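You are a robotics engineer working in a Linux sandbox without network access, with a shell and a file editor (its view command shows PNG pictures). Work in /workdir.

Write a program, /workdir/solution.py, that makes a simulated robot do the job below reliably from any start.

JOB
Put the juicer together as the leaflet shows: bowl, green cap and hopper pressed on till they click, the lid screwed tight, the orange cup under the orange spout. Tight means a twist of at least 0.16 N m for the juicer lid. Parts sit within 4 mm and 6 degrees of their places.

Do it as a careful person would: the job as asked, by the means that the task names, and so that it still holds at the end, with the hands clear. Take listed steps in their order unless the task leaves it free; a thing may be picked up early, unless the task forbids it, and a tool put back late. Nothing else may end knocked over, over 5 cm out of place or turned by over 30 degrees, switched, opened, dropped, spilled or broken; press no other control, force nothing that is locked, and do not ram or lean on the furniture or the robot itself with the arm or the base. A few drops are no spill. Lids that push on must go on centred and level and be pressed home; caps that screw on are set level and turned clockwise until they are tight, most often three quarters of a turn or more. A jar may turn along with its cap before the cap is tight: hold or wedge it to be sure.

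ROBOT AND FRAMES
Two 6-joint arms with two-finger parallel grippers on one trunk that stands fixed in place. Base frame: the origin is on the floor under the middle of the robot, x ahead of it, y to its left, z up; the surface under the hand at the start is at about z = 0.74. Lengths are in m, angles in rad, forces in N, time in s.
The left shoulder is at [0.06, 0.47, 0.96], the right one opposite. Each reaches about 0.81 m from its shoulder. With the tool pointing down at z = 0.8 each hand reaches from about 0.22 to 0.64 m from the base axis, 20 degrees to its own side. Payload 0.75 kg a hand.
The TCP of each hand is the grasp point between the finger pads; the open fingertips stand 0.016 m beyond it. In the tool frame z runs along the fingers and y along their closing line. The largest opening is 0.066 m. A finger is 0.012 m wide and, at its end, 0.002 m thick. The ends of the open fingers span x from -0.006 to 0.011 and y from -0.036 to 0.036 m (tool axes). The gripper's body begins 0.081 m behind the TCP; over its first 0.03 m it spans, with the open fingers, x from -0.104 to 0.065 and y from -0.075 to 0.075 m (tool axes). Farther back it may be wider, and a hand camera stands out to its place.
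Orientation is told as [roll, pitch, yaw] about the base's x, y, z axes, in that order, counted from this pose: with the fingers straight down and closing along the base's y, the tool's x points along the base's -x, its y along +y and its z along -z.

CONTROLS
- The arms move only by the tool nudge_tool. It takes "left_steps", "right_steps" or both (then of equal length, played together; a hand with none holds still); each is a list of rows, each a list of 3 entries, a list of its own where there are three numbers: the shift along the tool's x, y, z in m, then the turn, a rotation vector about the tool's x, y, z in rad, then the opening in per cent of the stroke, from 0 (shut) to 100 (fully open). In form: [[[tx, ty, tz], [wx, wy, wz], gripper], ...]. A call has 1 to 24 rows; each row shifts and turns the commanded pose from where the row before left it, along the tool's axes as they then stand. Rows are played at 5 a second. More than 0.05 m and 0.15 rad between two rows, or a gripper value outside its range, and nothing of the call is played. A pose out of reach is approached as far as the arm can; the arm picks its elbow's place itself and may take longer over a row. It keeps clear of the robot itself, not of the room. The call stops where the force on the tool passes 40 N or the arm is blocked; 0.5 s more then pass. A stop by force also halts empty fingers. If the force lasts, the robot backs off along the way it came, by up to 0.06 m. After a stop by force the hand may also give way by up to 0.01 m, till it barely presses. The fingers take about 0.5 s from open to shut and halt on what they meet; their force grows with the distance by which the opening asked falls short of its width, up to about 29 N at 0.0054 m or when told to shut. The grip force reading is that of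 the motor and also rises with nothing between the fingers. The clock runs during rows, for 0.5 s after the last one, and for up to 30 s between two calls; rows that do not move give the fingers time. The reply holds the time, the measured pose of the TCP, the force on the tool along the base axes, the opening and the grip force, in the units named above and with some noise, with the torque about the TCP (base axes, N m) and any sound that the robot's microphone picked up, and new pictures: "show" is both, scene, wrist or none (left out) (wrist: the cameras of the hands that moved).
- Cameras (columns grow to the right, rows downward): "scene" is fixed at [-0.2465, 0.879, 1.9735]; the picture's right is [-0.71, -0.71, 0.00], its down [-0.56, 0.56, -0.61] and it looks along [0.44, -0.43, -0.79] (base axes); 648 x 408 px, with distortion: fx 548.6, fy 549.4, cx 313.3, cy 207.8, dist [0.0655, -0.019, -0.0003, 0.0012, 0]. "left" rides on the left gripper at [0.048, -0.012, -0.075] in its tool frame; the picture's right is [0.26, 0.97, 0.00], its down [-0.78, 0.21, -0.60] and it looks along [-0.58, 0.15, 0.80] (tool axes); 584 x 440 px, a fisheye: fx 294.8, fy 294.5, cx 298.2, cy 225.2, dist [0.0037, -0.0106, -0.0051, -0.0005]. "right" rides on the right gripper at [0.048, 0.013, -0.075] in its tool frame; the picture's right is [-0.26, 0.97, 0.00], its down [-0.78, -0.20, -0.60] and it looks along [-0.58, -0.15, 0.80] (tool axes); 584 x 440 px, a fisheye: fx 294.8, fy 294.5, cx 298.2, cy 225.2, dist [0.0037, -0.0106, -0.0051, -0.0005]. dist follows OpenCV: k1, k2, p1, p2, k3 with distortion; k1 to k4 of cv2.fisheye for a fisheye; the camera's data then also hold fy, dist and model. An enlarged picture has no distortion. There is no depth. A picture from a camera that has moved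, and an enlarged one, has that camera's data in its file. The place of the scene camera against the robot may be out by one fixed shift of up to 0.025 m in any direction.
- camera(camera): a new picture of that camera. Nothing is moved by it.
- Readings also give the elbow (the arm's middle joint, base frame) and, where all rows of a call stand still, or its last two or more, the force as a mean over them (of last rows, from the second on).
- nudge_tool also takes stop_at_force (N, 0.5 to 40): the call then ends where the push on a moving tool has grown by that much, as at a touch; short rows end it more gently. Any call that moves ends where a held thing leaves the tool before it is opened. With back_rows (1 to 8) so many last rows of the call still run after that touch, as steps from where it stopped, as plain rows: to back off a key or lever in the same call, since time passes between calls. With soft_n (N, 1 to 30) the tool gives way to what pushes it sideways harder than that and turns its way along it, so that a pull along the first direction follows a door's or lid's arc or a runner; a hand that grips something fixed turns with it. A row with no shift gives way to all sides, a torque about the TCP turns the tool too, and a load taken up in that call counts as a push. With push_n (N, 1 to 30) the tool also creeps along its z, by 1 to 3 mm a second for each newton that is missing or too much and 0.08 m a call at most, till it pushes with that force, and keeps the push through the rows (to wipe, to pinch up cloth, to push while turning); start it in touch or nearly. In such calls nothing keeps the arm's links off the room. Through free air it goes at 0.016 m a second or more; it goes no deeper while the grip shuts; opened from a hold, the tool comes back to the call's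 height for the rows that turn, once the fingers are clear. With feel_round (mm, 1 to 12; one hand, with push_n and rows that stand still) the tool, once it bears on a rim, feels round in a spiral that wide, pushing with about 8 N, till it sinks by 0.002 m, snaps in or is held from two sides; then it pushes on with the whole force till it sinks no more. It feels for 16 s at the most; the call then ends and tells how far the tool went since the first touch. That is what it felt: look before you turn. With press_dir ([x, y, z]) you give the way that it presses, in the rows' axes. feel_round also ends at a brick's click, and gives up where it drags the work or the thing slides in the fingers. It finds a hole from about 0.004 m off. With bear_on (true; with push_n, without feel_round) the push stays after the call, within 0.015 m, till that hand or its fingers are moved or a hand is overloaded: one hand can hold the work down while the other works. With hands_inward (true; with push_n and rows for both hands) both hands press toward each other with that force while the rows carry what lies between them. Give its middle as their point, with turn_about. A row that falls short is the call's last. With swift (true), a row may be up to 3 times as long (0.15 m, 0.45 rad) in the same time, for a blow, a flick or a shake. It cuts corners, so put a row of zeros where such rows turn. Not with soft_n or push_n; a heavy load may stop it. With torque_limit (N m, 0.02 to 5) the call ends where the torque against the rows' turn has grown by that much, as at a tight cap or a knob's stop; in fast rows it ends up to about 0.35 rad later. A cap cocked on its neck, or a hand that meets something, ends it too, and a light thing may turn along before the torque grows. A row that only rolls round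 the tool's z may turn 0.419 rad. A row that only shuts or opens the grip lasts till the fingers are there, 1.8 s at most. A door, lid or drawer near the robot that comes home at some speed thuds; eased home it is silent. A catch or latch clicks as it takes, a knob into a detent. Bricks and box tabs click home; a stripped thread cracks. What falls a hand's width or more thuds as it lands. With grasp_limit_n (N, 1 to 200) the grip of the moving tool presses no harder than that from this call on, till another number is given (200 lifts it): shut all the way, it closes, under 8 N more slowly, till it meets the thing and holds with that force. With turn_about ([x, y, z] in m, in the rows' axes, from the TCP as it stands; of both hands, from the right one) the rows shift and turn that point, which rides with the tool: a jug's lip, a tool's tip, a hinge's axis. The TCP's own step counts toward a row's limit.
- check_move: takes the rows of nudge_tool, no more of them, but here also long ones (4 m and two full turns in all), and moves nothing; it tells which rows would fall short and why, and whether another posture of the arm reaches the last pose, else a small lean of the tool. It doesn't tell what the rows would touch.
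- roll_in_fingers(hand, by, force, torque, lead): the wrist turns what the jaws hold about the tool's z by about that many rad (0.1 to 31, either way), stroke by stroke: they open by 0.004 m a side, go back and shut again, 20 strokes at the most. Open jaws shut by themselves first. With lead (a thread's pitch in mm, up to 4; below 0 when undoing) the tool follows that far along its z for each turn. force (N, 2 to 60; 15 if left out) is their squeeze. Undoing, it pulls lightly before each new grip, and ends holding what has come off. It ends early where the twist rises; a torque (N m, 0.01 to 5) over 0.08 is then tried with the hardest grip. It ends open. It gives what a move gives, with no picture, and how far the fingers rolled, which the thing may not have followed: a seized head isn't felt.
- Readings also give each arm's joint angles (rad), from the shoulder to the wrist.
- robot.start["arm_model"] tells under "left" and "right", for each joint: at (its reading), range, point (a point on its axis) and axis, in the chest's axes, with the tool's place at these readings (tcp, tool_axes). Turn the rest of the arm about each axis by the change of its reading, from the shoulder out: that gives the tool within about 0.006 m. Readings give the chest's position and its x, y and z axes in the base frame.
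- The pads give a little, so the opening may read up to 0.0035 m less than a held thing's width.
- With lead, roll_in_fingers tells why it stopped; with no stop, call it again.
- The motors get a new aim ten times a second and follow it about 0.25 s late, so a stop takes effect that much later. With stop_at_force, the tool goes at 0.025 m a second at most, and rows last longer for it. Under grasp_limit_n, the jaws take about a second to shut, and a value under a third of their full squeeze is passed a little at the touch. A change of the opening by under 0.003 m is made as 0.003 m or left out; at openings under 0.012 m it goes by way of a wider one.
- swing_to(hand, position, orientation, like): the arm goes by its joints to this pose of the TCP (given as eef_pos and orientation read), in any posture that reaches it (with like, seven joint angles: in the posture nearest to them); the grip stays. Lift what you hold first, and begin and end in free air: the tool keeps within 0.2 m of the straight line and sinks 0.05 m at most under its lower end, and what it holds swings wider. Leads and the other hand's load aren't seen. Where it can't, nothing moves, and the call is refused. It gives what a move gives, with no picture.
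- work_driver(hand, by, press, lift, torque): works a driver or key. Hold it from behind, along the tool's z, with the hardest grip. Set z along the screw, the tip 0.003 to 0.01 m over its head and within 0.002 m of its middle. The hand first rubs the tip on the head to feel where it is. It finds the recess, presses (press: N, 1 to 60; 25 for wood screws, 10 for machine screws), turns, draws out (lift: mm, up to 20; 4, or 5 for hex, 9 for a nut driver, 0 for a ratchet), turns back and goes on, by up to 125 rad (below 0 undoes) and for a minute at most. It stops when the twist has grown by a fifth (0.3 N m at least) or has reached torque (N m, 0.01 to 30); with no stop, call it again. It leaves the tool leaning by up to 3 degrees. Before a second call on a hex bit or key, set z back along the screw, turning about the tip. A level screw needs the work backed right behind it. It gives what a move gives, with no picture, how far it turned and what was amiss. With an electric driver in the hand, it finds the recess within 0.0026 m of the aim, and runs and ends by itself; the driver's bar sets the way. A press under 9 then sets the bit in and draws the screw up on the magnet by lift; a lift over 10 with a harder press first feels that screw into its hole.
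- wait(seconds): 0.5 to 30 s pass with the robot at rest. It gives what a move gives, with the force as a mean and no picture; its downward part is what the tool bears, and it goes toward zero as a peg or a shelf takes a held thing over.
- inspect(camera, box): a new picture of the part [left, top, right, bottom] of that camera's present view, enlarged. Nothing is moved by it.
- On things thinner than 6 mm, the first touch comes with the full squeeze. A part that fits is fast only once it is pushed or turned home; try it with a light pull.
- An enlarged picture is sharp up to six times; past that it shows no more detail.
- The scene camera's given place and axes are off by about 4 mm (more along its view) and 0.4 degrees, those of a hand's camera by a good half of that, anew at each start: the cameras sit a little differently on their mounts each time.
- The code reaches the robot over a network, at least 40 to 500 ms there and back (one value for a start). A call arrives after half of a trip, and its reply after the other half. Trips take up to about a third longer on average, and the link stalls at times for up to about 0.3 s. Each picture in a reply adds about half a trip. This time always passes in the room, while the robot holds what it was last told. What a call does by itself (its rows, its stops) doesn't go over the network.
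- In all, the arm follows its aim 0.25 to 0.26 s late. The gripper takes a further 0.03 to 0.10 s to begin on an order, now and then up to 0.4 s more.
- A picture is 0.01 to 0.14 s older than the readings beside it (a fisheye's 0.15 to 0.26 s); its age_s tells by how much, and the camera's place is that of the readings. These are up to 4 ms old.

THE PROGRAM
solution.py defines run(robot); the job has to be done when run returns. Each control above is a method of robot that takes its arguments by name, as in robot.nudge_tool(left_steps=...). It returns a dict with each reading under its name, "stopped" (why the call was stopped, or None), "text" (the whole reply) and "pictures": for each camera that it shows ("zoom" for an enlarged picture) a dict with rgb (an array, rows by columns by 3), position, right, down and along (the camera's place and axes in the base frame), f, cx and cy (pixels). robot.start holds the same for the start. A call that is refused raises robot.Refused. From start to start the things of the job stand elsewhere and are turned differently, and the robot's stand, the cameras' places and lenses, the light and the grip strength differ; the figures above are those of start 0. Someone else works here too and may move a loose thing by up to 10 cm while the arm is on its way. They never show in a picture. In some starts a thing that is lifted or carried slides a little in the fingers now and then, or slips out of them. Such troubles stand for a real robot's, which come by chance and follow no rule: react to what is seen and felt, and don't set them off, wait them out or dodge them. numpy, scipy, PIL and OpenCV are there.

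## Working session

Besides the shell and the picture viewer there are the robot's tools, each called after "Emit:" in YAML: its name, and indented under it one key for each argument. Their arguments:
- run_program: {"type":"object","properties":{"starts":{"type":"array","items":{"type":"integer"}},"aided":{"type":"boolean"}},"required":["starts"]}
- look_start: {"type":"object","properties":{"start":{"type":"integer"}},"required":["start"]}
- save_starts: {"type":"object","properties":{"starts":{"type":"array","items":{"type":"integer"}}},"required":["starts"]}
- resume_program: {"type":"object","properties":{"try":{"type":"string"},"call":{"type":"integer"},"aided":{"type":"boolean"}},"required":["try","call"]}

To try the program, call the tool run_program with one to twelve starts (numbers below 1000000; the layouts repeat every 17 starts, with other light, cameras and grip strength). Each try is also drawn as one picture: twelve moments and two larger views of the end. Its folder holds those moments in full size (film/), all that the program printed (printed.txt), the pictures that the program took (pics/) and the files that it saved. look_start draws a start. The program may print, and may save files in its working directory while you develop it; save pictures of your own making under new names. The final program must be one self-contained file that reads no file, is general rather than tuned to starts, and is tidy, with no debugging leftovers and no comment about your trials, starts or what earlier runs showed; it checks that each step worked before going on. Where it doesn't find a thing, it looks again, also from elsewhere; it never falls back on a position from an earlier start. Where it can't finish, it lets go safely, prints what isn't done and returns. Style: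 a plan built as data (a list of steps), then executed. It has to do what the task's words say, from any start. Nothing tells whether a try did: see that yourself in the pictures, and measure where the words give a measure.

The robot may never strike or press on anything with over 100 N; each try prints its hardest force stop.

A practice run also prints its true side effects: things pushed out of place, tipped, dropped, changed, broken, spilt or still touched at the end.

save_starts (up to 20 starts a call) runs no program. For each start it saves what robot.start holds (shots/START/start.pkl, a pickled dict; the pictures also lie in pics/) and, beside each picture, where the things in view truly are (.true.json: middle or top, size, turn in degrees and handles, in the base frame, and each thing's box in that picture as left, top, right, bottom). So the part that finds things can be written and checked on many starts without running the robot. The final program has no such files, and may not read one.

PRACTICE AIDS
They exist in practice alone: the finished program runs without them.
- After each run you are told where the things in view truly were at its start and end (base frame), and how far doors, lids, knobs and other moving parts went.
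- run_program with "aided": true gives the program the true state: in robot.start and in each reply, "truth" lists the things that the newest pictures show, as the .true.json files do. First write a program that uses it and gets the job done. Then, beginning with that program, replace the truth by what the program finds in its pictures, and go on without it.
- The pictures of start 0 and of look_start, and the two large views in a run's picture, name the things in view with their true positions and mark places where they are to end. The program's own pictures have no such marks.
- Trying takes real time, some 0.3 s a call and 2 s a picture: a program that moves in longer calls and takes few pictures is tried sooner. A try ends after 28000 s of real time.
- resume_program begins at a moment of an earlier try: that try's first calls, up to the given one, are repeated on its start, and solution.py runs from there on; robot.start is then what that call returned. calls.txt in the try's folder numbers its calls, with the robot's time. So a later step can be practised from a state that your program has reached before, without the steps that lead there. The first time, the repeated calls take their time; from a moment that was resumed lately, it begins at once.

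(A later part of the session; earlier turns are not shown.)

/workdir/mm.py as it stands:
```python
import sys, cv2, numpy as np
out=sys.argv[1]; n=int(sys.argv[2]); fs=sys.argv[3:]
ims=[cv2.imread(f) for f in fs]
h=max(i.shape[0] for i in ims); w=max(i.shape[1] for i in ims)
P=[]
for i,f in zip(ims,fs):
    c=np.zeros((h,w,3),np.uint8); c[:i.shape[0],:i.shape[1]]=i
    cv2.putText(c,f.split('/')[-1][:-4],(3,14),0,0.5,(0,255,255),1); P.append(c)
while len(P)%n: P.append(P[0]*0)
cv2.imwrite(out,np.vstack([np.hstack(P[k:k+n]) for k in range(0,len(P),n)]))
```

```bash
cd /workdir/runs/004_start11; head -90 printed.txt | cut -c1-400; ls pics; python3 ../../mm.py ../../v/a.png 3 pics/00[1-9]*.png
```

```text
/workdir/runs/004_start11 ['mm.py', 'shots', 'solution.py', 'v', 'mont.py', 'pics', 'start0', 'runs'] 2
[0.4283 0.2789 1.0303]
1.1 [0.4283, 0.2788, 1.0303] [0.007, 0.012, 0.0]
2.3 [0.4283, 0.2789, 1.0303] [0.007, 0.012, 0.0]
3.5 [0.4283, 0.2789, 1.0303] [0.007, 0.012, 0.0]
t: 3.5
left_eef_pos: [0.4283, 0.2789, 1.0303]
left_orientation: [0.007, 0.012, 0.0]
left_wrist_force: [1.1, 0.1, 0.0]
left_mean force: [-0.1, -0.41, -0.17]
left_wrist_torque: [-0.03, -0.08, -0.02]
left_gripper_width: 0.0661
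left_finger_force: 0.1
left_joint angles: [0.478, 0.199, 0.0, 1.412, 0.0, 1.543, 0.478]
left_elbow: [0.1649, 0.4159, 1.242]
right_eef_pos: [0.3299, -0.1292, 1.0443]
right_orientation: [-0.012, 0.009, 0.0]
right_wrist_force: [-0.7, -0.9, -1.0]
right_mean force: [-0.99, -1.53, -1.44]
right_wrist_torque: [0.07, -0.09, -0.01]
right_gripper_width: 0.0661
right_finger_force: 0.1
right_joint angles: [0.901, 0.272, 0.0, 1.262, 0.0, 1.623, 0.901]
right_elbow: [0.146, -0.3622, 1.2331]
left joints allow a turn about the tool's z of: [3.491, -2.443]
chest position: [0.0, -0.0001, 0.96]
chest axes: [[1.0, 0.0, 0.0], [0.0, 1.0, 0.0], [0.0, 0.0, 1.0]]
dict_keys(['stopped', 'text', 't', 'left_eef_pos', 'left_orientation', 'left_wrist_force', 'left_mean force', 'left_wrist_torque', 'left_gripper_width', 'left_finger_force', 'left_joint angles', 'left_elbow', 'right_eef_pos', 'right_orientation', 'right_wrist_force', 'right_mean force', 'right_wrist_torque', 'right_gripper_width', 'right_finger_force', 'right_joint angles', 'right_elbow', "left jo
0.42 4.5 [0.001, 0, 0] err [-1.   0.   0.1] [0.007, 0.012, 0.0] [-4.3, 1.9, -2.8] None
0.44 5.6 [0.001, 0, 0] err [-1.9  0.2  0.3] [0.007, 0.012, 0.0] [-4.4, 2.8, -2.7] None
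0.73 6.6 [0.001, 0, 0] err [-2.5  0.2  1.1] [0.005, 0.011, 0.0] [-7.4, 2.6, -4.3] None
0.41 7.7 [0.001, 0, 0] err [-2.7  0.4  1.8] [0.005, 0.009, 0.0] [-7.4, 3.4, -3.7] None
0.41 8.7 [0.001, 0, 0] err [-2.3  0.2  2.4] [0.004, 0.007, 0.0] [-7.4, 3.2, -4.2] None
0.41 9.7 [0.001, 0, 0] err [-2.5  0.1  2.1] [0.004, 0.007, 0.0] [-6.5, 3.6, -3.2] None
0.42 10.8 [0.001, 0, 0] err [-2.6  0.   2.7] [0.004, 0.007, 0.0] [-7.4, 3.4, -3.0] None
0.64 11.8 [0.001, 0, 0] err [-2.6 -0.1  2.6] [0.004, 0.007, 0.0] [-8.1, 3.5, -3.8] None
0.4 12.8 [-0.001, 0, 0] err [-1.4 -0.2  2.7] [0.004, 0.007, 0.0] [-4.7, 1.7, -2.1] None
0.4 13.7 [-0.001, 0, 0] err [-0.3 -0.2  2.8] [0.003, 0.005, 0.0] [-3.4, 1.7, -1.1] None
0.63 14.8 [-0.001, 0, 0] err [ 0.8 -0.2  2.8] [0.003, 0.005, 0.0] [-0.1, -1.0, 1.6] None
0.41 15.8 [-0.001, 0, 0] err [1.  0.2 1.8] [0.003, 0.009, 0.0] [3.1, -1.8, 2.9] None
0.67 16.8 [-0.001, 0, 0] err [1.7 0.5 1.3] [0.005, 0.01, 0.0] [3.8, -1.6, 1.8] None
0.41 17.8 [-0.001, 0, 0] err [ 1.8  0.8 -0.4] [0.007, 0.016, 0.0] [4.5, -2.0, 2.7] None
0.41 18.8 [-0.001, 0, 0] err [ 2.1  1.1 -1.1] [0.009, 0.018, 0.0] [5.3, -2.7, 3.3] None
0.43 19.8 [-0.001, 0, 0] err [ 2.7  0.4 -1.6] [0.009, 0.018, 0.0] [4.0, -1.8, 2.1] None
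0.41 20.9 [0, 0.001, 0] err [ 1.9 -0.3 -2.4] [0.01, 0.019, 0.0] [6.2, -2.5, 3.2] None
0.67 21.9 [0, 0.001, 0] err [ 1.4 -1.1 -3.1] [0.01, 0.022, 0.0] [6.9, -2.3, 3.2] None
0.41 22.9 [0, 0.001, 0] err [ 1.3 -1.9 -3.3] [0.01, 0.022, 0.0] [5.6, -4.4, 2.6] None
0.41 23.9 [0, 0.001, 0] err [ 1.4 -1.7 -5. ] [0.012, 0.024, 0.0] [5.1, -3.4, 2.3] None
0.41 25.0 [0, 0.001, 0] err [ 1.3 -2.6 -5.1] [0.012, 0.024, 0.0] [6.6, -3.4, 2.4] None
0.41 26.0 [0, 0.001, 0] err [ 0.4 -2.5 -6.2] [0.014, 0.028, 0.0] [7.5, -4.7, 2.9] None
0.67 27.0 [0, 0.001, 0] err [ 0.7 -2.2 -6.9] [0.014, 0.029, -0.002] [7.5, -4.3, 1.9] None
0.39 28.0 [0, 0.001, 0] err [ 1.2 -2.2 -7. ] [0.014, 0.029, -0.002] [5.1, -3.9, 0.8] None
0.43 29.1 [0, -0.001, 0] err [ 1.2 -1.  -6.9] [0.014, 0.029, 0.0] [5.0, -3.0, 0.9] None
0.41 30.1 [0, -0.001, 0] err [ 1.1  0.  -6.8] [0.014, 0.029, 0.0] [5.4, -2.8, 2.0] None
0.4 31.1 [0, -0.001, 0] err [ 1.   0.9 -6.8] [0.014, 0.028, 0.0] [2.7, -1.5, -0.5] None
0.66 32.1 [0, -0.001, 0] err [ 0.9  1.7 -6.6] [0.014, 0.028, 0.0] [1.3, -0.7, -2.1] None
0.39 33.1 [0, -0.001, 0] err [ 0.7  1.8 -6.2] [0.012, 0.028, 0.0] [-1.2, -0.2, -1.0] None
0.39 34.2 [0, -0.001, 0] err [ 0.2  1.6 -6. ] [0.012, 0.026, 0.0] [-1.0, -0.4, -1.9] None
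0.65 35.2 [0, -0.001, 0] err [-0.1  1.9 -5.6] [0.012, 0.026, 0.0] [0.5, 0.9, -1.3] None
0.41 36.2 [0, -0.001, 0] err [-0.5  1.8 -5.4] [0.012, 0.026, 0.0] [-2.7, 0.7, -3.7] None
0.69 37.2 [0, 0, 0.001] err [-0.4  1.7 -6.1] [0.012, 0.024, 0.0] [-2.7, 1.1, -3.0] None
0.41 38.2 [0, 0, 0.001] err [-0.5  1.3 -5.8] [0.011, 0.024, 0.0] [-3.9, 2.6, -3.9] None
0.39 39.2 [0, 0, 0.001] err [ 0.1  1.3 -5.1] [0.011, 0.023, 0.0] [-3.4, 3.2, -2.8] None
0.42 40.3 [0, 0, 0.001] err [ 0.2  1.1 -4.9] [0.01, 0.021, 0.0] [-4.0, 2.0, -3.1] None
0.4 41.3 [0, 0, 0.001] err [ 0.3  0.8 -4.1] [0.009, 0.021, 0.0] [-3.8, 3.3, -4.2] None
0.67 42.4 [0, 0, 0.001] err [ 0.4  0.7 -4.8] [0.009, 0.019, 0.0] [-2.5, 1.7, -2.6] None
0.41 43.4 [0, 0, 0.001] err [ 0.1  0.9 -5.1] [0.011, 0.023, 0.0] [-2.6, 1.6, -3.4] None
0.42 44.5 [0, 0, 0.001] err [-0.6  1.1 -5.3] [0.011, 0.025, 0.0] [-3.4, 2.0, -4.7] None
0.41 45.5 [0, 0, -0.001] err [-0.5  1.  -3.9] [0.011, 0.023, 0.0] [-5.0, 0.5, -3.5] None
0.41 46.5 [0, 0, -0.001] err [-0.1  1.  -2.6] [0.011, 0.023, 0.0] [0.7, 0.0, 0.1] None
0.66 47.5 [0, 0, -0.001] err [ 0.2  0.8 -1.6] [0.009, 0.021, 0.0] [1.9, 0.0, 0.9] None
0.41 48.6 [0, 0, -0.001] err [ 0.8  0.4 -0.6] [0.009, 0.017, 0.0] [2.6, -0.8, 2.0] None
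0.41 49.6 [0, 0, -0.001] err [1.2 0.1 0.4] [0.007, 0.016, 0.0] [1.7, -1.7, 1.1] None
0.41 50.6 [0, 0, -0.001] err [1.5 0.  0.8] [0.005, 0.014, 0.0] [4.3, -1.8, 2.4] None
0.44 51.6 [0, 0, -0.001] err [ 1.8 -0.2  0.7] [0.005, 0.012, 0.0] [4.1, -1.9, 3.7] None
0.73 52.6 [0, 0, -0.001] err [ 1.4 -0.2  1. ] [0.005, 0.014, 0.0] [4.4, -1.9, 2.8] None
0.64 54.2 [0, 0.1, 0] err [ 1.6 -2.3 -5.9] [0.005, 0.033, -0.002] [6.9, -2.2, 2.1] None
0.41 55.2 [0, 0, 0] err [ 1.3 -1.5 -5.9] [0.005, 0.033, 0.0] [8.3, -2.9, 2.7] None
0.44 56.2 [0, 0, 0] err [ 1.1 -1.4 -6. ] [0.005, 0.033, 0.0] [6.8, -1.5, 0.7] None
1.23 59.1 [0, 0.25, 0] err [-1.4 -3.5 -0.5] [-0.011, 0.007, 0.0] [-7.1, -2.8, -2.8] None
0.62 60.1 [0, 0, 0] err [-1.  -2.9 -0.2] [-0.011, 0.007, 0.0] [-6.4, -3.0, -2.6] None
1.77 62.1 [-0.04, 0.12, -0.1] err [ 3.1 -3.3  1.8] [-0.009, -0.002, 0.0] [0.0, -1.0, 1.7] None
taken
0.9029998779296875 [200, 20, 400, 170] 2.30 times; it has an f, cx and cy of its own {'position': array([0.344 , 0.7344, 1.006 ]), 'right': array([-0.2566,  0.9665, -0.0099]), 'down': array([0.775 , 0.2118, 0.5954]), 'along': array([ 0.5775,  0.1451, -0.8034]), 'f': 678.4, 'cx': 285.9, 'cy': 656.6, 'age_s': 0.228, 'rgb': (584, 584, 3)}
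0.7796630859375 [0, 0, 584, 440] 0.46 times; it has an f, cx and cy of its own {'position': array([0.344 , 0.7344, 1.0059]), 'right': array([-0.2566,  0.9665, -0.01  ]), 'down': array([0.7751, 0.212 , 0.5952]), 'along': array([ 0.5773,  0.145 , -0.8035]), 'f': 136.1, 'cx': 291.8, 'cy': 291.8, 'age_s': 0.201, 'rgb': (584, 584, 3)}
0.905057430267334 [20, 20, 120, 100] 1.22 times; it has an f, cx and cy of its own {'position': array([0.344 , 0.7344, 1.0058]), 'right': array([-0.2567,  0.9665, -0.0101]), 'down': array([0.7752, 0.2121, 0.5951]), 'along': array([ 0.5772,  0.145 , -0.8036]), 'f': 360.8, 'cx': 773.5, 'cy': 773.5, 'age_s': 0.218, 'rgb': (584, 584, 3)}
0.8506150245666504 [250, 50, 350, 125] 5.07 times; it has an f, cx and cy of its own {'position': array([0.3439, 0.7344, 1.0057]), 'right': array([-0.2568,  0.9664, -0.0101]), 'down': array([0.7752, 0.2122, 0.5949]), 'along': array([ 0.5771,  0.1449, -0.8037]), 'f': 1495.6, 'cx': 281.1, 'cy': 1068.9, 'age_s': 0.215, 'rgb': (584, 584, 3)}
left hand would fall short: row 1 (row 1: the arm is stretched; short by 0.319 m and 0.0 rad; no clear posture reaches the last pose from here)
t: 66.2
left_eef_pos: [0.3906, 0.7461, 0.9302]
000_left.json
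000_left.png
000_right.json
000_right.png
000_scene.json
000_scene.png
068_left.json
068_left.png
069_left.json
069_left.png
070_zoom.json
070_zoom.png
071_zoom.json
071_zoom.png
072_zoom.json
072_zoom.png
073_zoom.json
073_zoom.png[ WARN:0@0.008] global loadsave.cpp:275 findDecoder imread_('pics/00[1-9]*.png'): can't open/read file: check file path/integrity
Traceback (most recent call last):
  File "/workdir/runs/004_start11/../../mm.py", line 4, in <module>
    h=max(i.shape[0] for i in ims); w=max(i.shape[1] for i in ims)
  File "/workdir/runs/004_start11/../../mm.py", line 4, in <genexpr>
    h=max(i.shape[0] for i in ims); w=max(i.shape[1] for i in ims)
          ^^^^^^^
AttributeError: 'NoneType' object has no attribute 'shape'
```

View /workdir/v/a.png

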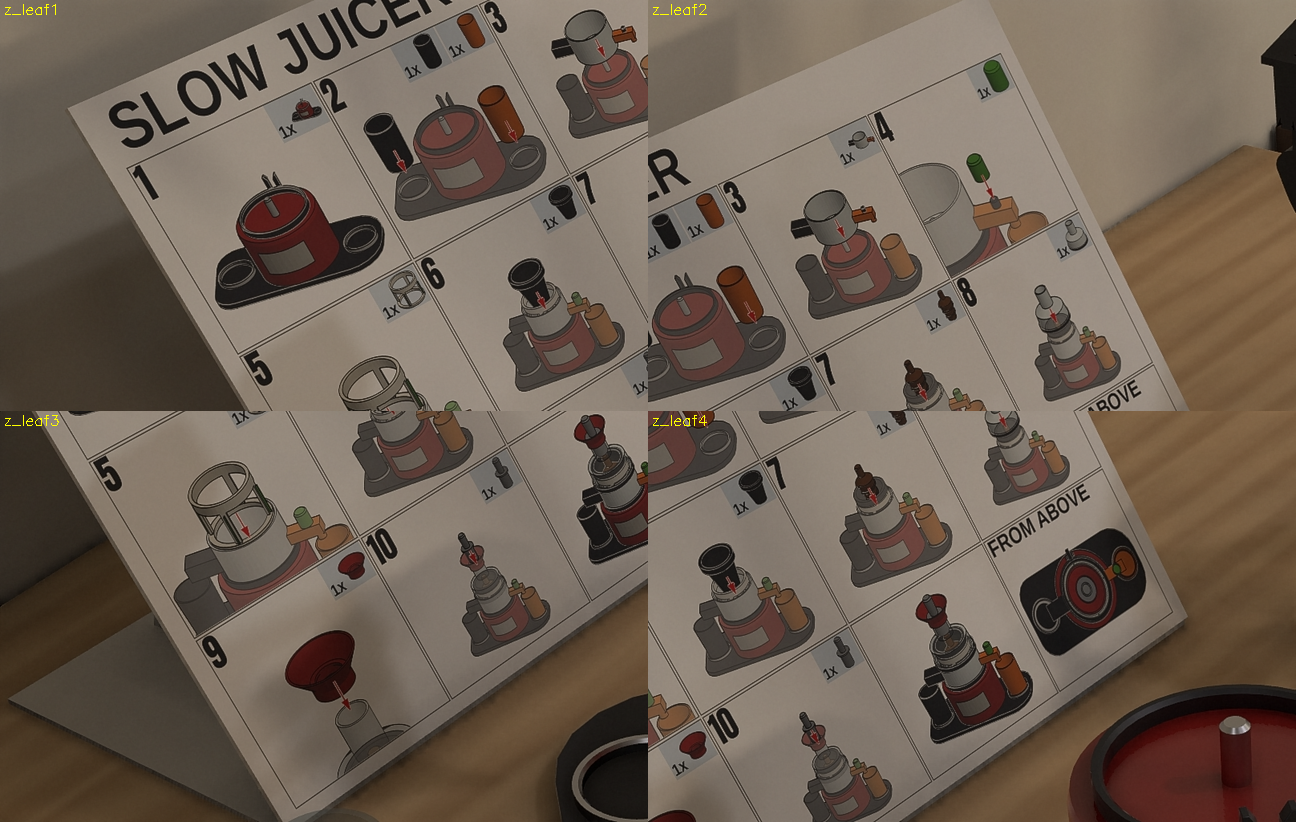

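```bash
cd /workdir/runs/004_start11; python3 ../../mm.py ../../v/a.png 2 pics/069*.png pics/07[013]*.png
```

```text
(no output)
```

View /workdir/v/a.png

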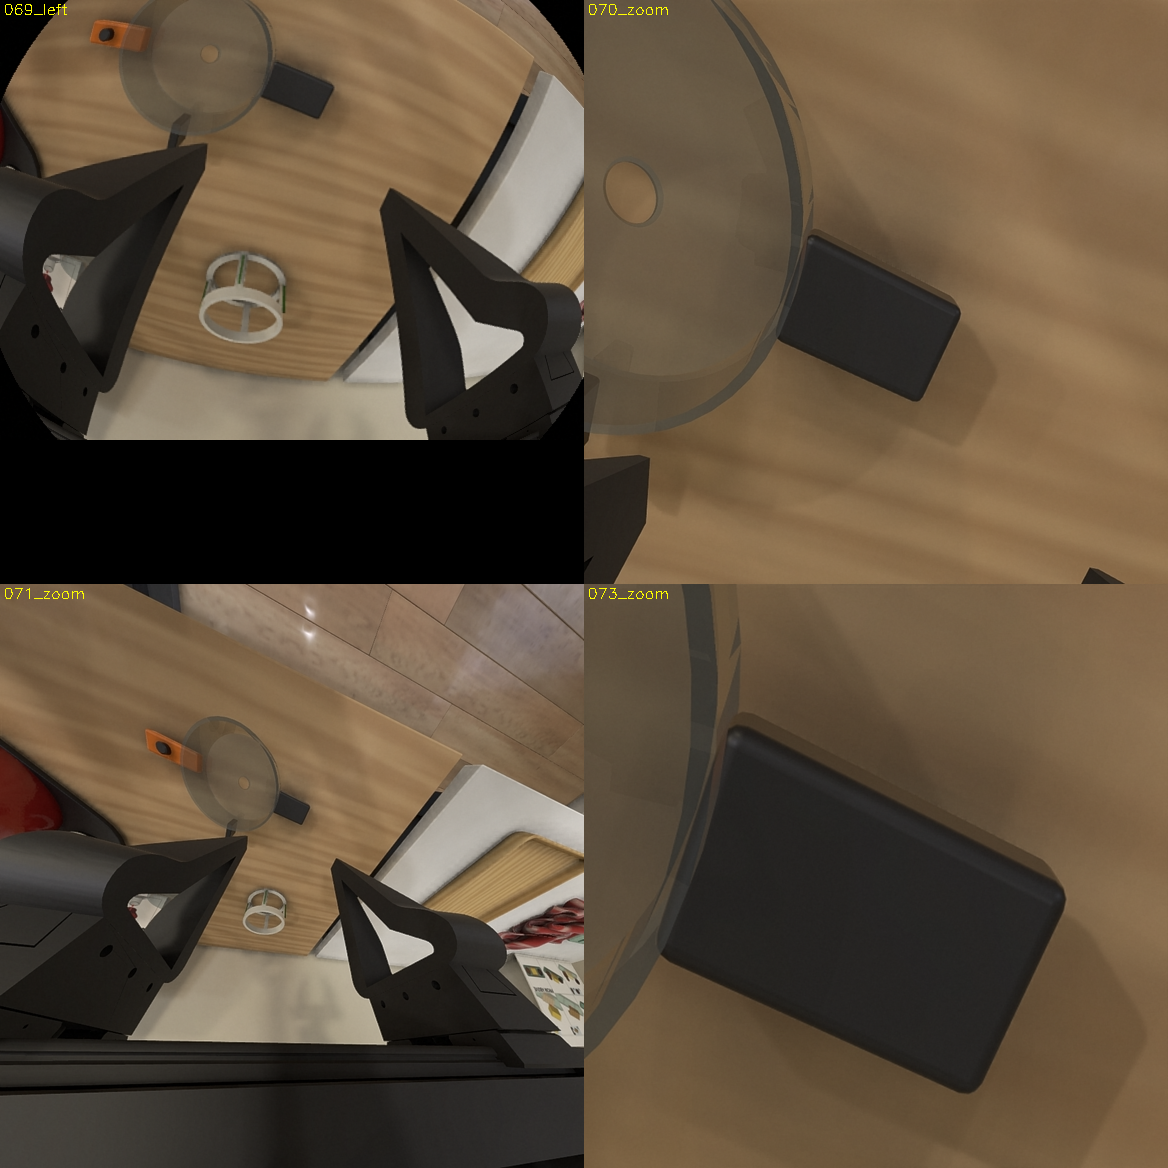

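```bash
mkdir -p /workdir/dev; cd /workdir/dev; cat > dl.py <<'E'
import numpy as np, cv2, pickle, json, os
from scipy.spatial.transform import Rotation as Rot
R0=np.diag([-1.,1,-1])
def pose(r,h):
    return np.array(r[h+'_eef_pos']), Rot.from_euler('xyz',r[h+'_orientation']).as_matrix()@R0
def Rz(a): return Rot.from_rotvec([0,0,a]).as_matrix()
def Ry(a): return Rot.from_rotvec([0,a,0]).as_matrix()
def Rx(a): return Rot.from_rotvec([a,0,0]).as_matrix()
def camproj(p,P):
    M=np.array([p['right'],p['down'],p['along']]); c=(np.atleast_2d(P)-p['position'])@M.T
    x,y=c[:,0]/c[:,2],c[:,1]/c[:,2]; m=p.get('model'); d=p.get('dist')
    if m=='fisheye':
        r=np.hypot(c[:,0],c[:,1]); t=np.arctan2(r,c[:,2]); td=t*(1+d[0]*t**2+d[1]*t**4+d[2]*t**6+d[3]*t**8)
        x,y=c[:,0]/r*td,c[:,1]/r*td
    elif m=='radial':
        r2=x*x+y*y; k=1+d[0]*r2+d[1]*r2**2+d[4]*r2**3
        x,y=x*k+2*d[2]*x*y+d[3]*(r2+2*x*x),y*k+d[2]*(r2+2*y*y)+2*d[3]*x*y
    return np.c_[p['f']*x+p['cx'],p.get('fy',p['f'])*y+p['cy']]
class Arm:
    def __init__(s,robot,h):
        s.robot=robot; s.h=h; s.p,s.R=pose(robot.start,h); s.g=100; s.r=robot.start
    def go(s,p,R=None,g=None,step=0.03,hold=1,**kw):
        p=np.array(p,float); R=s.R if R is None else R; g=s.g if g is None else g
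        w=Rot.from_matrix(s.R.T@R).as_rotvec()
        n=max(1,int(np.ceil(max(np.linalg.norm(p-s.p)/step,np.linalg.norm(w)/0.12))))
        rows=[]; Rc=s.R
        for k in range(n):
            rows.append([(Rc.T@(p-s.p)/n).tolist(),(w/n).tolist(),g]); Rc=Rc@Rot.from_rotvec(w/n).as_matrix()
        rows+=[[[0,0,0],[0,0,0],g]]*hold
        for k in range(0,len(rows),24):
            s.r=s.robot.nudge_tool(**{s.h+'_steps':rows[k:k+24]},**kw)
            if s.r['stopped']: print('STOP',s.r['stopped'])
        s.p,s.R,s.g=p,R,g
        return s.r
def save(name,obj): pickle.dump(obj,open(name+'.pkl','wb'))
def corners(t,m=0.0):
    s=np.array(t['size'])/2+m
    return np.array(t['centre'])+np.array([[a,b,c] for a in(-1,1) for b in(-1,1) for c in(-1,1)])*s@Rz(np.radians(t['yaw'])).T
def zoom(robot,cam,pic,P,name=None,extra=None):
    uv=camproj(pic,P); H,W=pic['rgb'].shape[:2]
    lo=np.clip(uv.min(0),0,[W-10,H-10]); hi=np.clip(uv.max(0),lo+9,[W,H])
    r=robot.inspect(camera=cam,box=[int(lo[0]),int(lo[1]),int(hi[0]),int(hi[1])])
    z=r['pictures']['zoom']
    if name:
        cv2.imwrite(name+'.png',z['rgb'][...,::-1]); save(name,dict(pic=z,extra=extra))
    return z
def truth(start):
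    T={}
    for c in ['scene','left','right']:
        for t in json.load(open(f'/workdir/shots/{start%17}/pics/000_{c}.true.json'))['things']: T[t['name'].split()[-1] if 'cup' not in t['name'] else t['name'].split()[0]]=t
    return T
def whichstart(robot):
    for s in range(17):
        T=truth(s)
        for t in robot.start['truth']:
            if t['name']=='juicer base' and np.allclose(t['centre'],T['base']['centre'],atol=0.003): return s
E
cd ..; cat > solution.py <<'E'
import sys; sys.path.insert(0,'/workdir/dev')
from dl import *
def run(robot):
    s=whichstart(robot); T=truth(s); print(s,T.keys())
    L=Arm(robot,'left'); Rr=Arm(robot,'right')
    sc=robot.start['pictures']['scene']
    for n,t in T.items():
        if n=='leaflet': continue
        zoom(robot,'scene',sc,corners(t,0.005),f's_{n}',t)
    def look(A,n,cam_pos,tag):
        # put the camera at cam_pos looking at the thing
        t=T[n]; c=np.array(t['centre']); d=c-cam_pos; d/=np.linalg.norm(d)
        az=np.arctan2(d[1],d[0]); el=np.arccos(-d[2])
        R=Rz(az)@Ry(-(el-0.30))@R0
        p=cam_pos-R@np.array([0.048,0,-0.075])
        A.go([A.p[0],A.p[1],max(A.p[2],p[2],1.0)]); A.go([p[0],p[1],A.p[2]],R); r=A.go(p,R,show='wrist')
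        zoom(robot,A.h,r['pictures'][A.h],corners(t,0.012),f'w_{n}_{tag}',t)
    for n,t in T.items():
        if n=='leaflet': continue
        c=np.array(t['centre']); A=L if c[1]>0.15 else Rr
        sh=np.array([0.06,0.47 if A is L else -0.47]); d=c[:2]-sh; D=np.linalg.norm(d); d/=D
        h=0.27 if n!='base' else 0.33
        if D<0.62: look(A,n,np.r_[c[:2]-d*0.04,0.74+h],'top')
        look(A,n,np.r_[c[:2]-d*min(0.22,D-0.2),0.74+h-0.02],'obl')
E
```

```text
(no output)
```

Emit:
run_program:
  starts: [12,7,10]
  aided: true

```text
start 12: the program ran to its end; ended at 136 s after 95 calls; force stops 0; side effects: none; picture: runs/005_start12/film.png
truly, at the start (base frame, m): juicer base middle [0.451, 0.24, 0.802], turned 2.0 degrees; juice cup middle [0.408, -0.161, 0.779], turned 107.0 degrees; pulp cup middle [0.317, -0.189, 0.779], turned 169.0 degrees; wiper frame middle [0.609, 0.639, 0.775], turned -116.0 degrees; juicer strainer middle [0.519, 0.012, 0.782], turned -142.0 degrees; juicer auger middle [0.556, -0.111, 0.787], turned -16.0 degrees; food pusher middle [0.448, -0.379, 0.786], turned -166.0 degrees; juicer bowl middle [0.356, 0.503, 0.77], turned -87.0 degrees; drip stop cap middle [0.447, -0.09, 0.751], turned -39.0 degrees; juicer lid middle [0.538, 0.474, 0.792], turned -180.0 degrees; juicer hopper middle [0.609, -0.229, 0.758], turned 112.0 degrees
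truly, at the end (base frame, m): juicer base middle [0.451, 0.24, 0.802], turned 2.0 degrees; juice cup middle [0.408, -0.161, 0.779], turned 107.0 degrees; pulp cup middle [0.317, -0.189, 0.779], turned 169.0 degrees; wiper frame middle [0.609, 0.639, 0.775], turned -116.0 degrees; juicer strainer middle [0.519, 0.012, 0.782], turned -142.0 degrees; juicer auger middle [0.556, -0.111, 0.787], turned -16.0 degrees; food pusher middle [0.448, -0.379, 0.786], turned -166.0 degrees; juicer bowl middle [0.356, 0.503, 0.77], turned -87.0 degrees; drip stop cap middle [0.447, -0.09, 0.751], turned -39.0 degrees; juicer lid middle [0.538, 0.474, 0.792], turned -180.0 degrees; juicer hopper middle [0.609, -0.229, 0.758], turned 112.0 degrees
12 dict_keys(['base', 'juice', 'pulp', 'frame', 'strainer', 'auger', 'pusher', 'bowl', 'cap', 'lid', 'hopper'])

start 7: the program ran to its end; ended at 100 s after 91 calls; force stops 0; side effects: none; picture: runs/005_start7/film.png
truly, at the start (base frame, m): juicer base middle [0.447, 0.2, 0.802], turned -90.0 degrees; juice cup middle [0.308, -0.044, 0.779], turned -32.0 degrees; pulp cup middle [0.314, -0.181, 0.779], turned 107.0 degrees; wiper frame middle [0.669, 0.512, 0.775], turned -91.0 degrees; juicer strainer middle [0.446, -0.098, 0.782], turned -179.0 degrees; juicer auger middle [0.577, 0.115, 0.787], turned 82.0 degrees; food pusher middle [0.32, 0.149, 0.786], turned -113.0 degrees; juicer bowl middle [0.284, 0.493, 0.77], turned -90.0 degrees; drip stop cap middle [0.389, -0.003, 0.751], turned -92.0 degrees; juicer lid middle [0.494, 0.449, 0.792], turned -87.0 degrees; juicer hopper middle [0.453, -0.314, 0.758], turned 1.0 degrees
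truly, at the end (base frame, m): juicer base middle [0.447, 0.2, 0.802], turned -90.0 degrees; juice cup middle [0.308, -0.044, 0.779], turned -32.0 degrees; pulp cup middle [0.314, -0.181, 0.779], turned 107.0 degrees; wiper frame middle [0.669, 0.512, 0.775], turned -91.0 degrees; juicer strainer middle [0.446, -0.098, 0.782], turned -179.0 degrees; juicer auger middle [0.577, 0.115, 0.787], turned 82.0 degrees; food pusher middle [0.32, 0.149, 0.786], turned -113.0 degrees; juicer bowl middle [0.284, 0.493, 0.77], turned -90.0 degrees; drip stop cap middle [0.389, -0.003, 0.751], turned -92.0 degrees; juicer lid middle [0.494, 0.449, 0.792], turned -87.0 degrees; juicer hopper middle [0.453, -0.314, 0.758], turned 1.0 degrees
7 dict_keys(['base', 'juice', 'pulp', 'frame', 'strainer', 'auger', 'pusher', 'bowl', 'cap', 'lid', 'hopper'])

start 10: the program ran to its end; ended at 109 s after 91 calls; force stops 0; side effects: none; picture: runs/005_start10/film.png
truly, at the start (base frame, m): juicer base middle [0.449, 0.167, 0.802], turned -106.0 degrees; juice cup middle [0.467, -0.102, 0.779], turned 90.0 degrees; pulp cup middle [0.32, -0.331, 0.779], turned 162.0 degrees; wiper frame middle [0.497, 0.714, 0.775], turned 44.0 degrees; juicer strainer middle [0.619, -0.13, 0.782], turned -174.0 degrees; juicer auger middle [0.29, -0.116, 0.787], turned 95.0 degrees; food pusher middle [0.278, 0.141, 0.786], turned 173.0 degrees; juicer bowl middle [0.303, 0.503, 0.77], turned -89.0 degrees; drip stop cap middle [0.41, -0.228, 0.751], turned 170.0 degrees; juicer lid middle [0.484, 0.429, 0.792], turned 170.0 degrees; juicer hopper middle [0.542, -0.304, 0.758], turned 2.0 degrees
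truly, at the end (base frame, m): juicer base middle [0.449, 0.167, 0.802], turned -106.0 degrees; juice cup middle [0.467, -0.102, 0.779], turned 90.0 degrees; pulp cup middle [0.32, -0.331, 0.779], turned 162.0 degrees; wiper frame middle [0.497, 0.714, 0.775], turned 44.0 degrees; juicer strainer middle [0.619, -0.13, 0.782], turned -174.0 degrees; juicer auger middle [0.29, -0.116, 0.787], turned 95.0 degrees; food pusher middle [0.278, 0.141, 0.786], turned 173.0 degrees; juicer bowl middle [0.303, 0.503, 0.77], turned -89.0 degrees; drip stop cap middle [0.41, -0.228, 0.751], turned 170.0 degrees; juicer lid middle [0.484, 0.429, 0.792], turned 170.0 degrees; juicer hopper middle [0.542, -0.304, 0.758], turned 2.0 degrees
10 dict_keys(['base', 'juice', 'pulp', 'frame', 'strainer', 'auger', 'pusher', 'bowl', 'cap', 'lid', 'hopper'])
```

```bash
cd /workdir; cd runs; python3 ../mm.py ../v/a.png 3 005_start12/s_base.png 005_start12/w_base_*.png 005_start12/s_bowl.png 005_start12/w_bowl_*.png; python3 ../mm.py ../v/b.png 3 005_start7/s_lid.png 005_start7/w_lid_*.png 005_start10/s_strainer.png 005_start7/w_strainer_*.png
```

```text
(no output)
```

View /workdir/v/a.png

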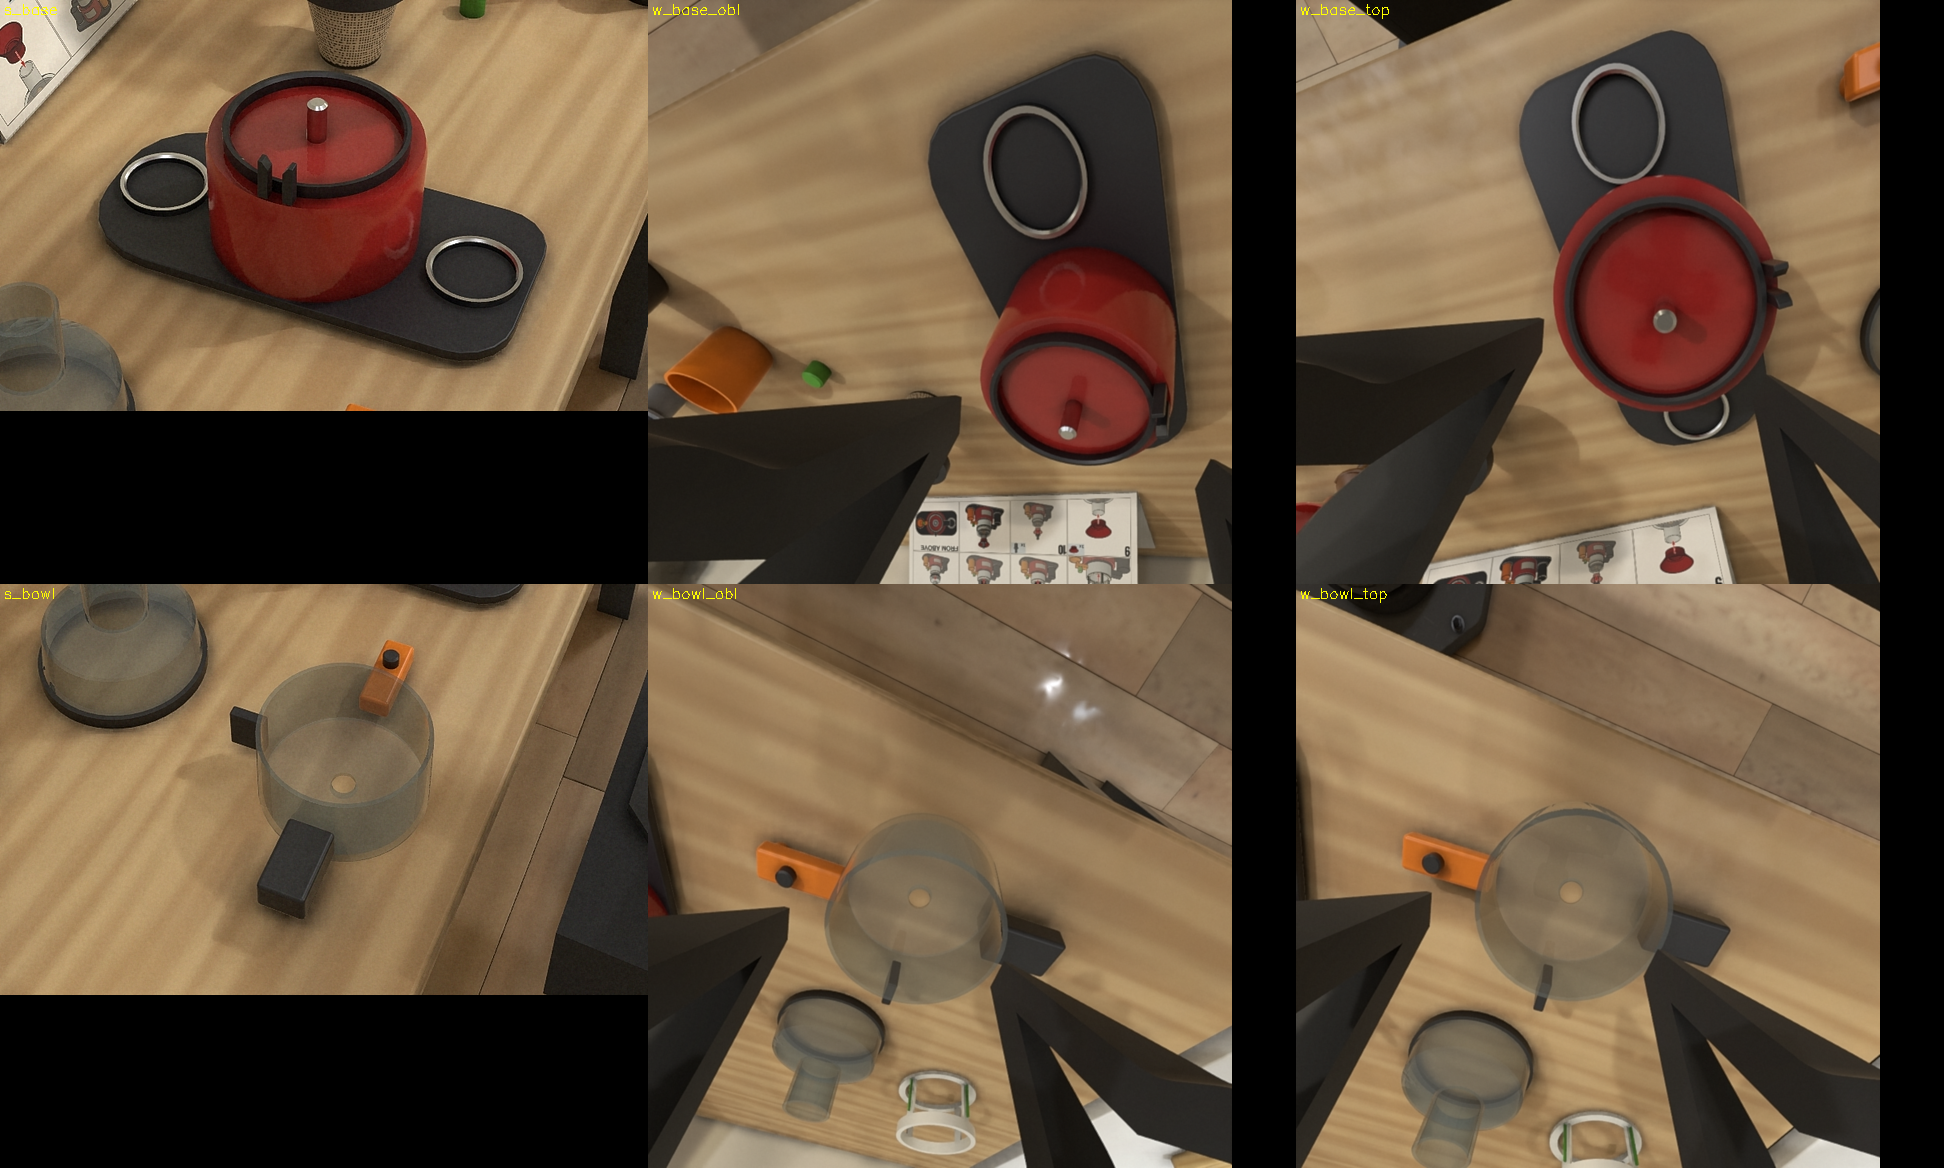

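View /workdir/v/b.png

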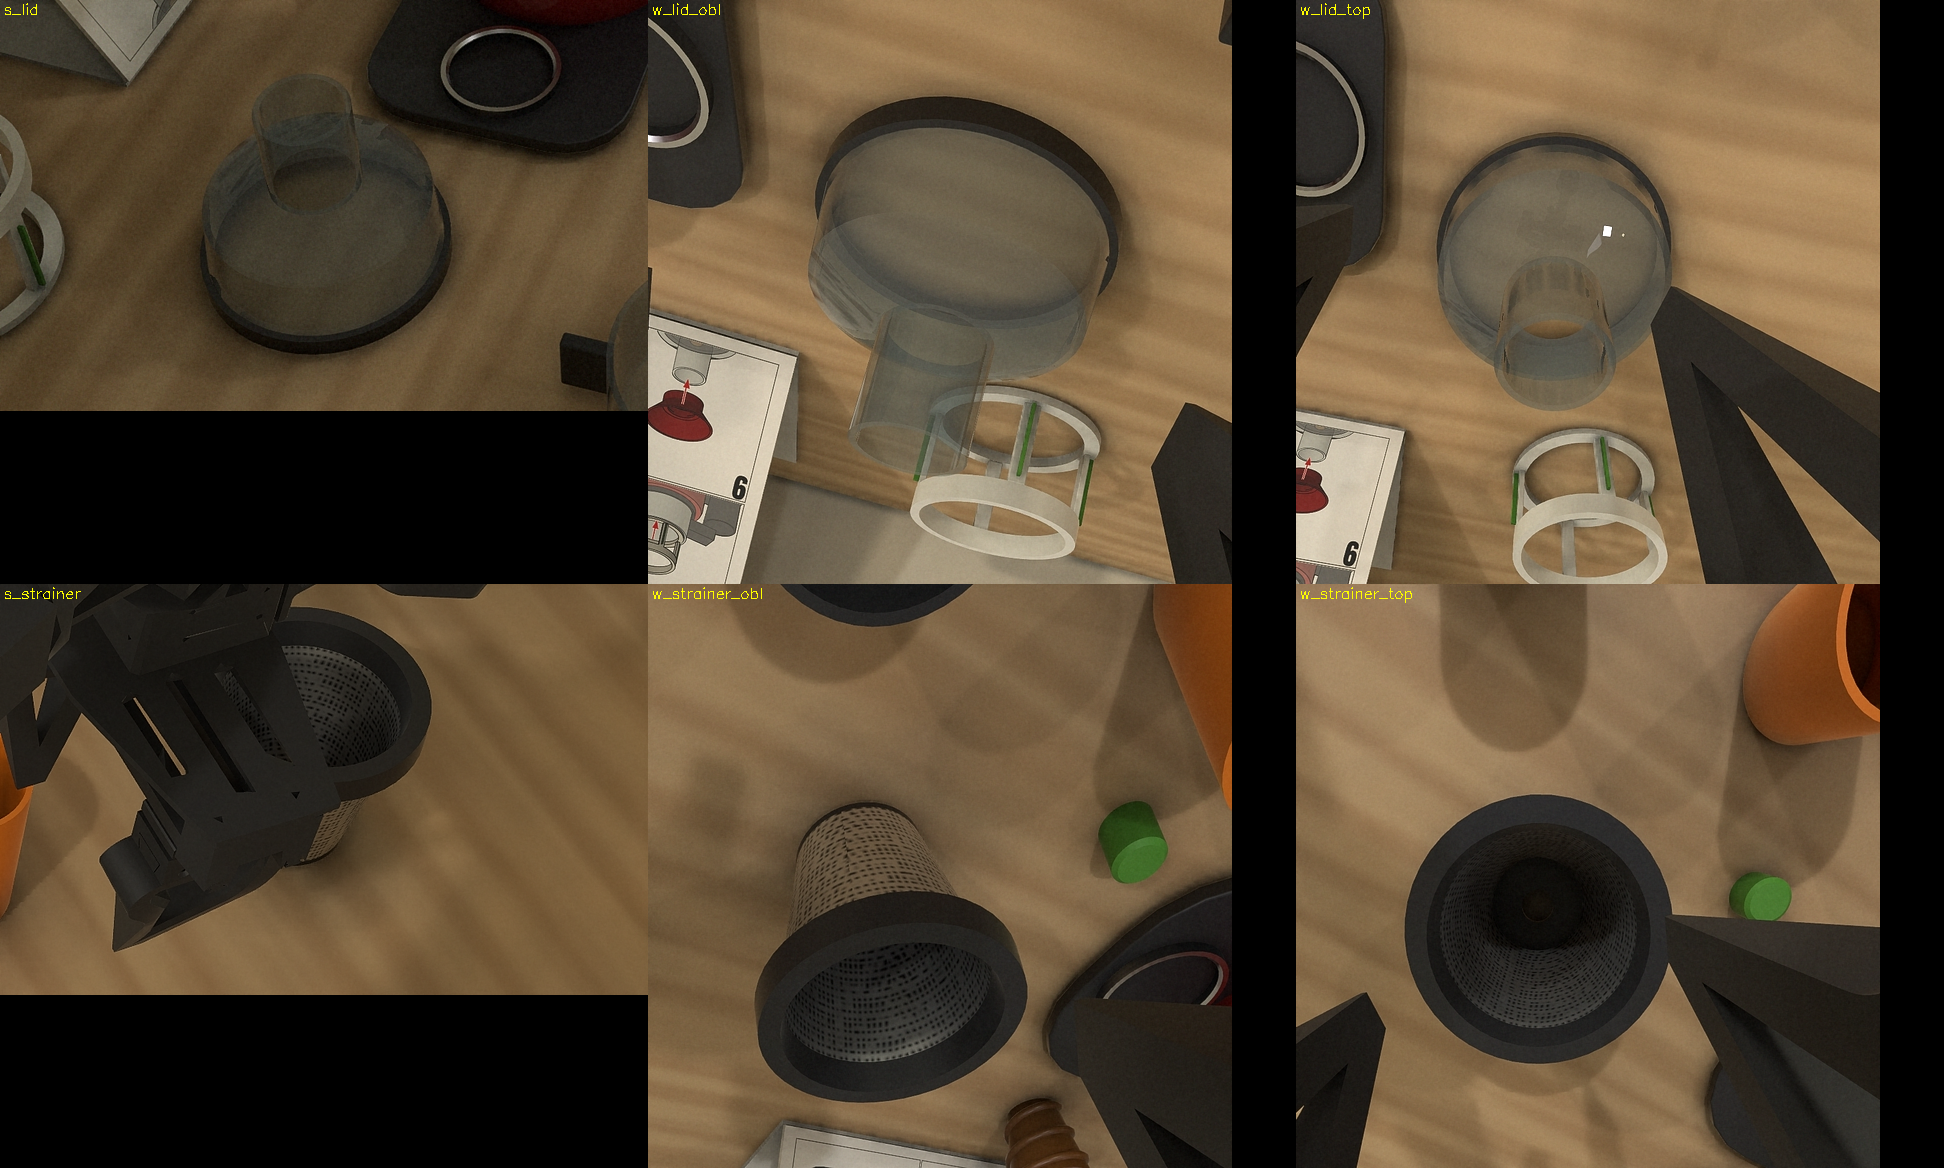

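```bash
cd /workdir/runs; python3 ../mm.py ../v/a.png 3 005_start7/s_auger.png 005_start10/s_auger.png 005_start10/w_auger_obl.png 005_start10/s_hopper.png 005_start7/w_hopper_*.png 005_start7/s_pusher.png 005_start7/s_cap.png 005_start7/s_juice.png
```

```text
(no output)
```

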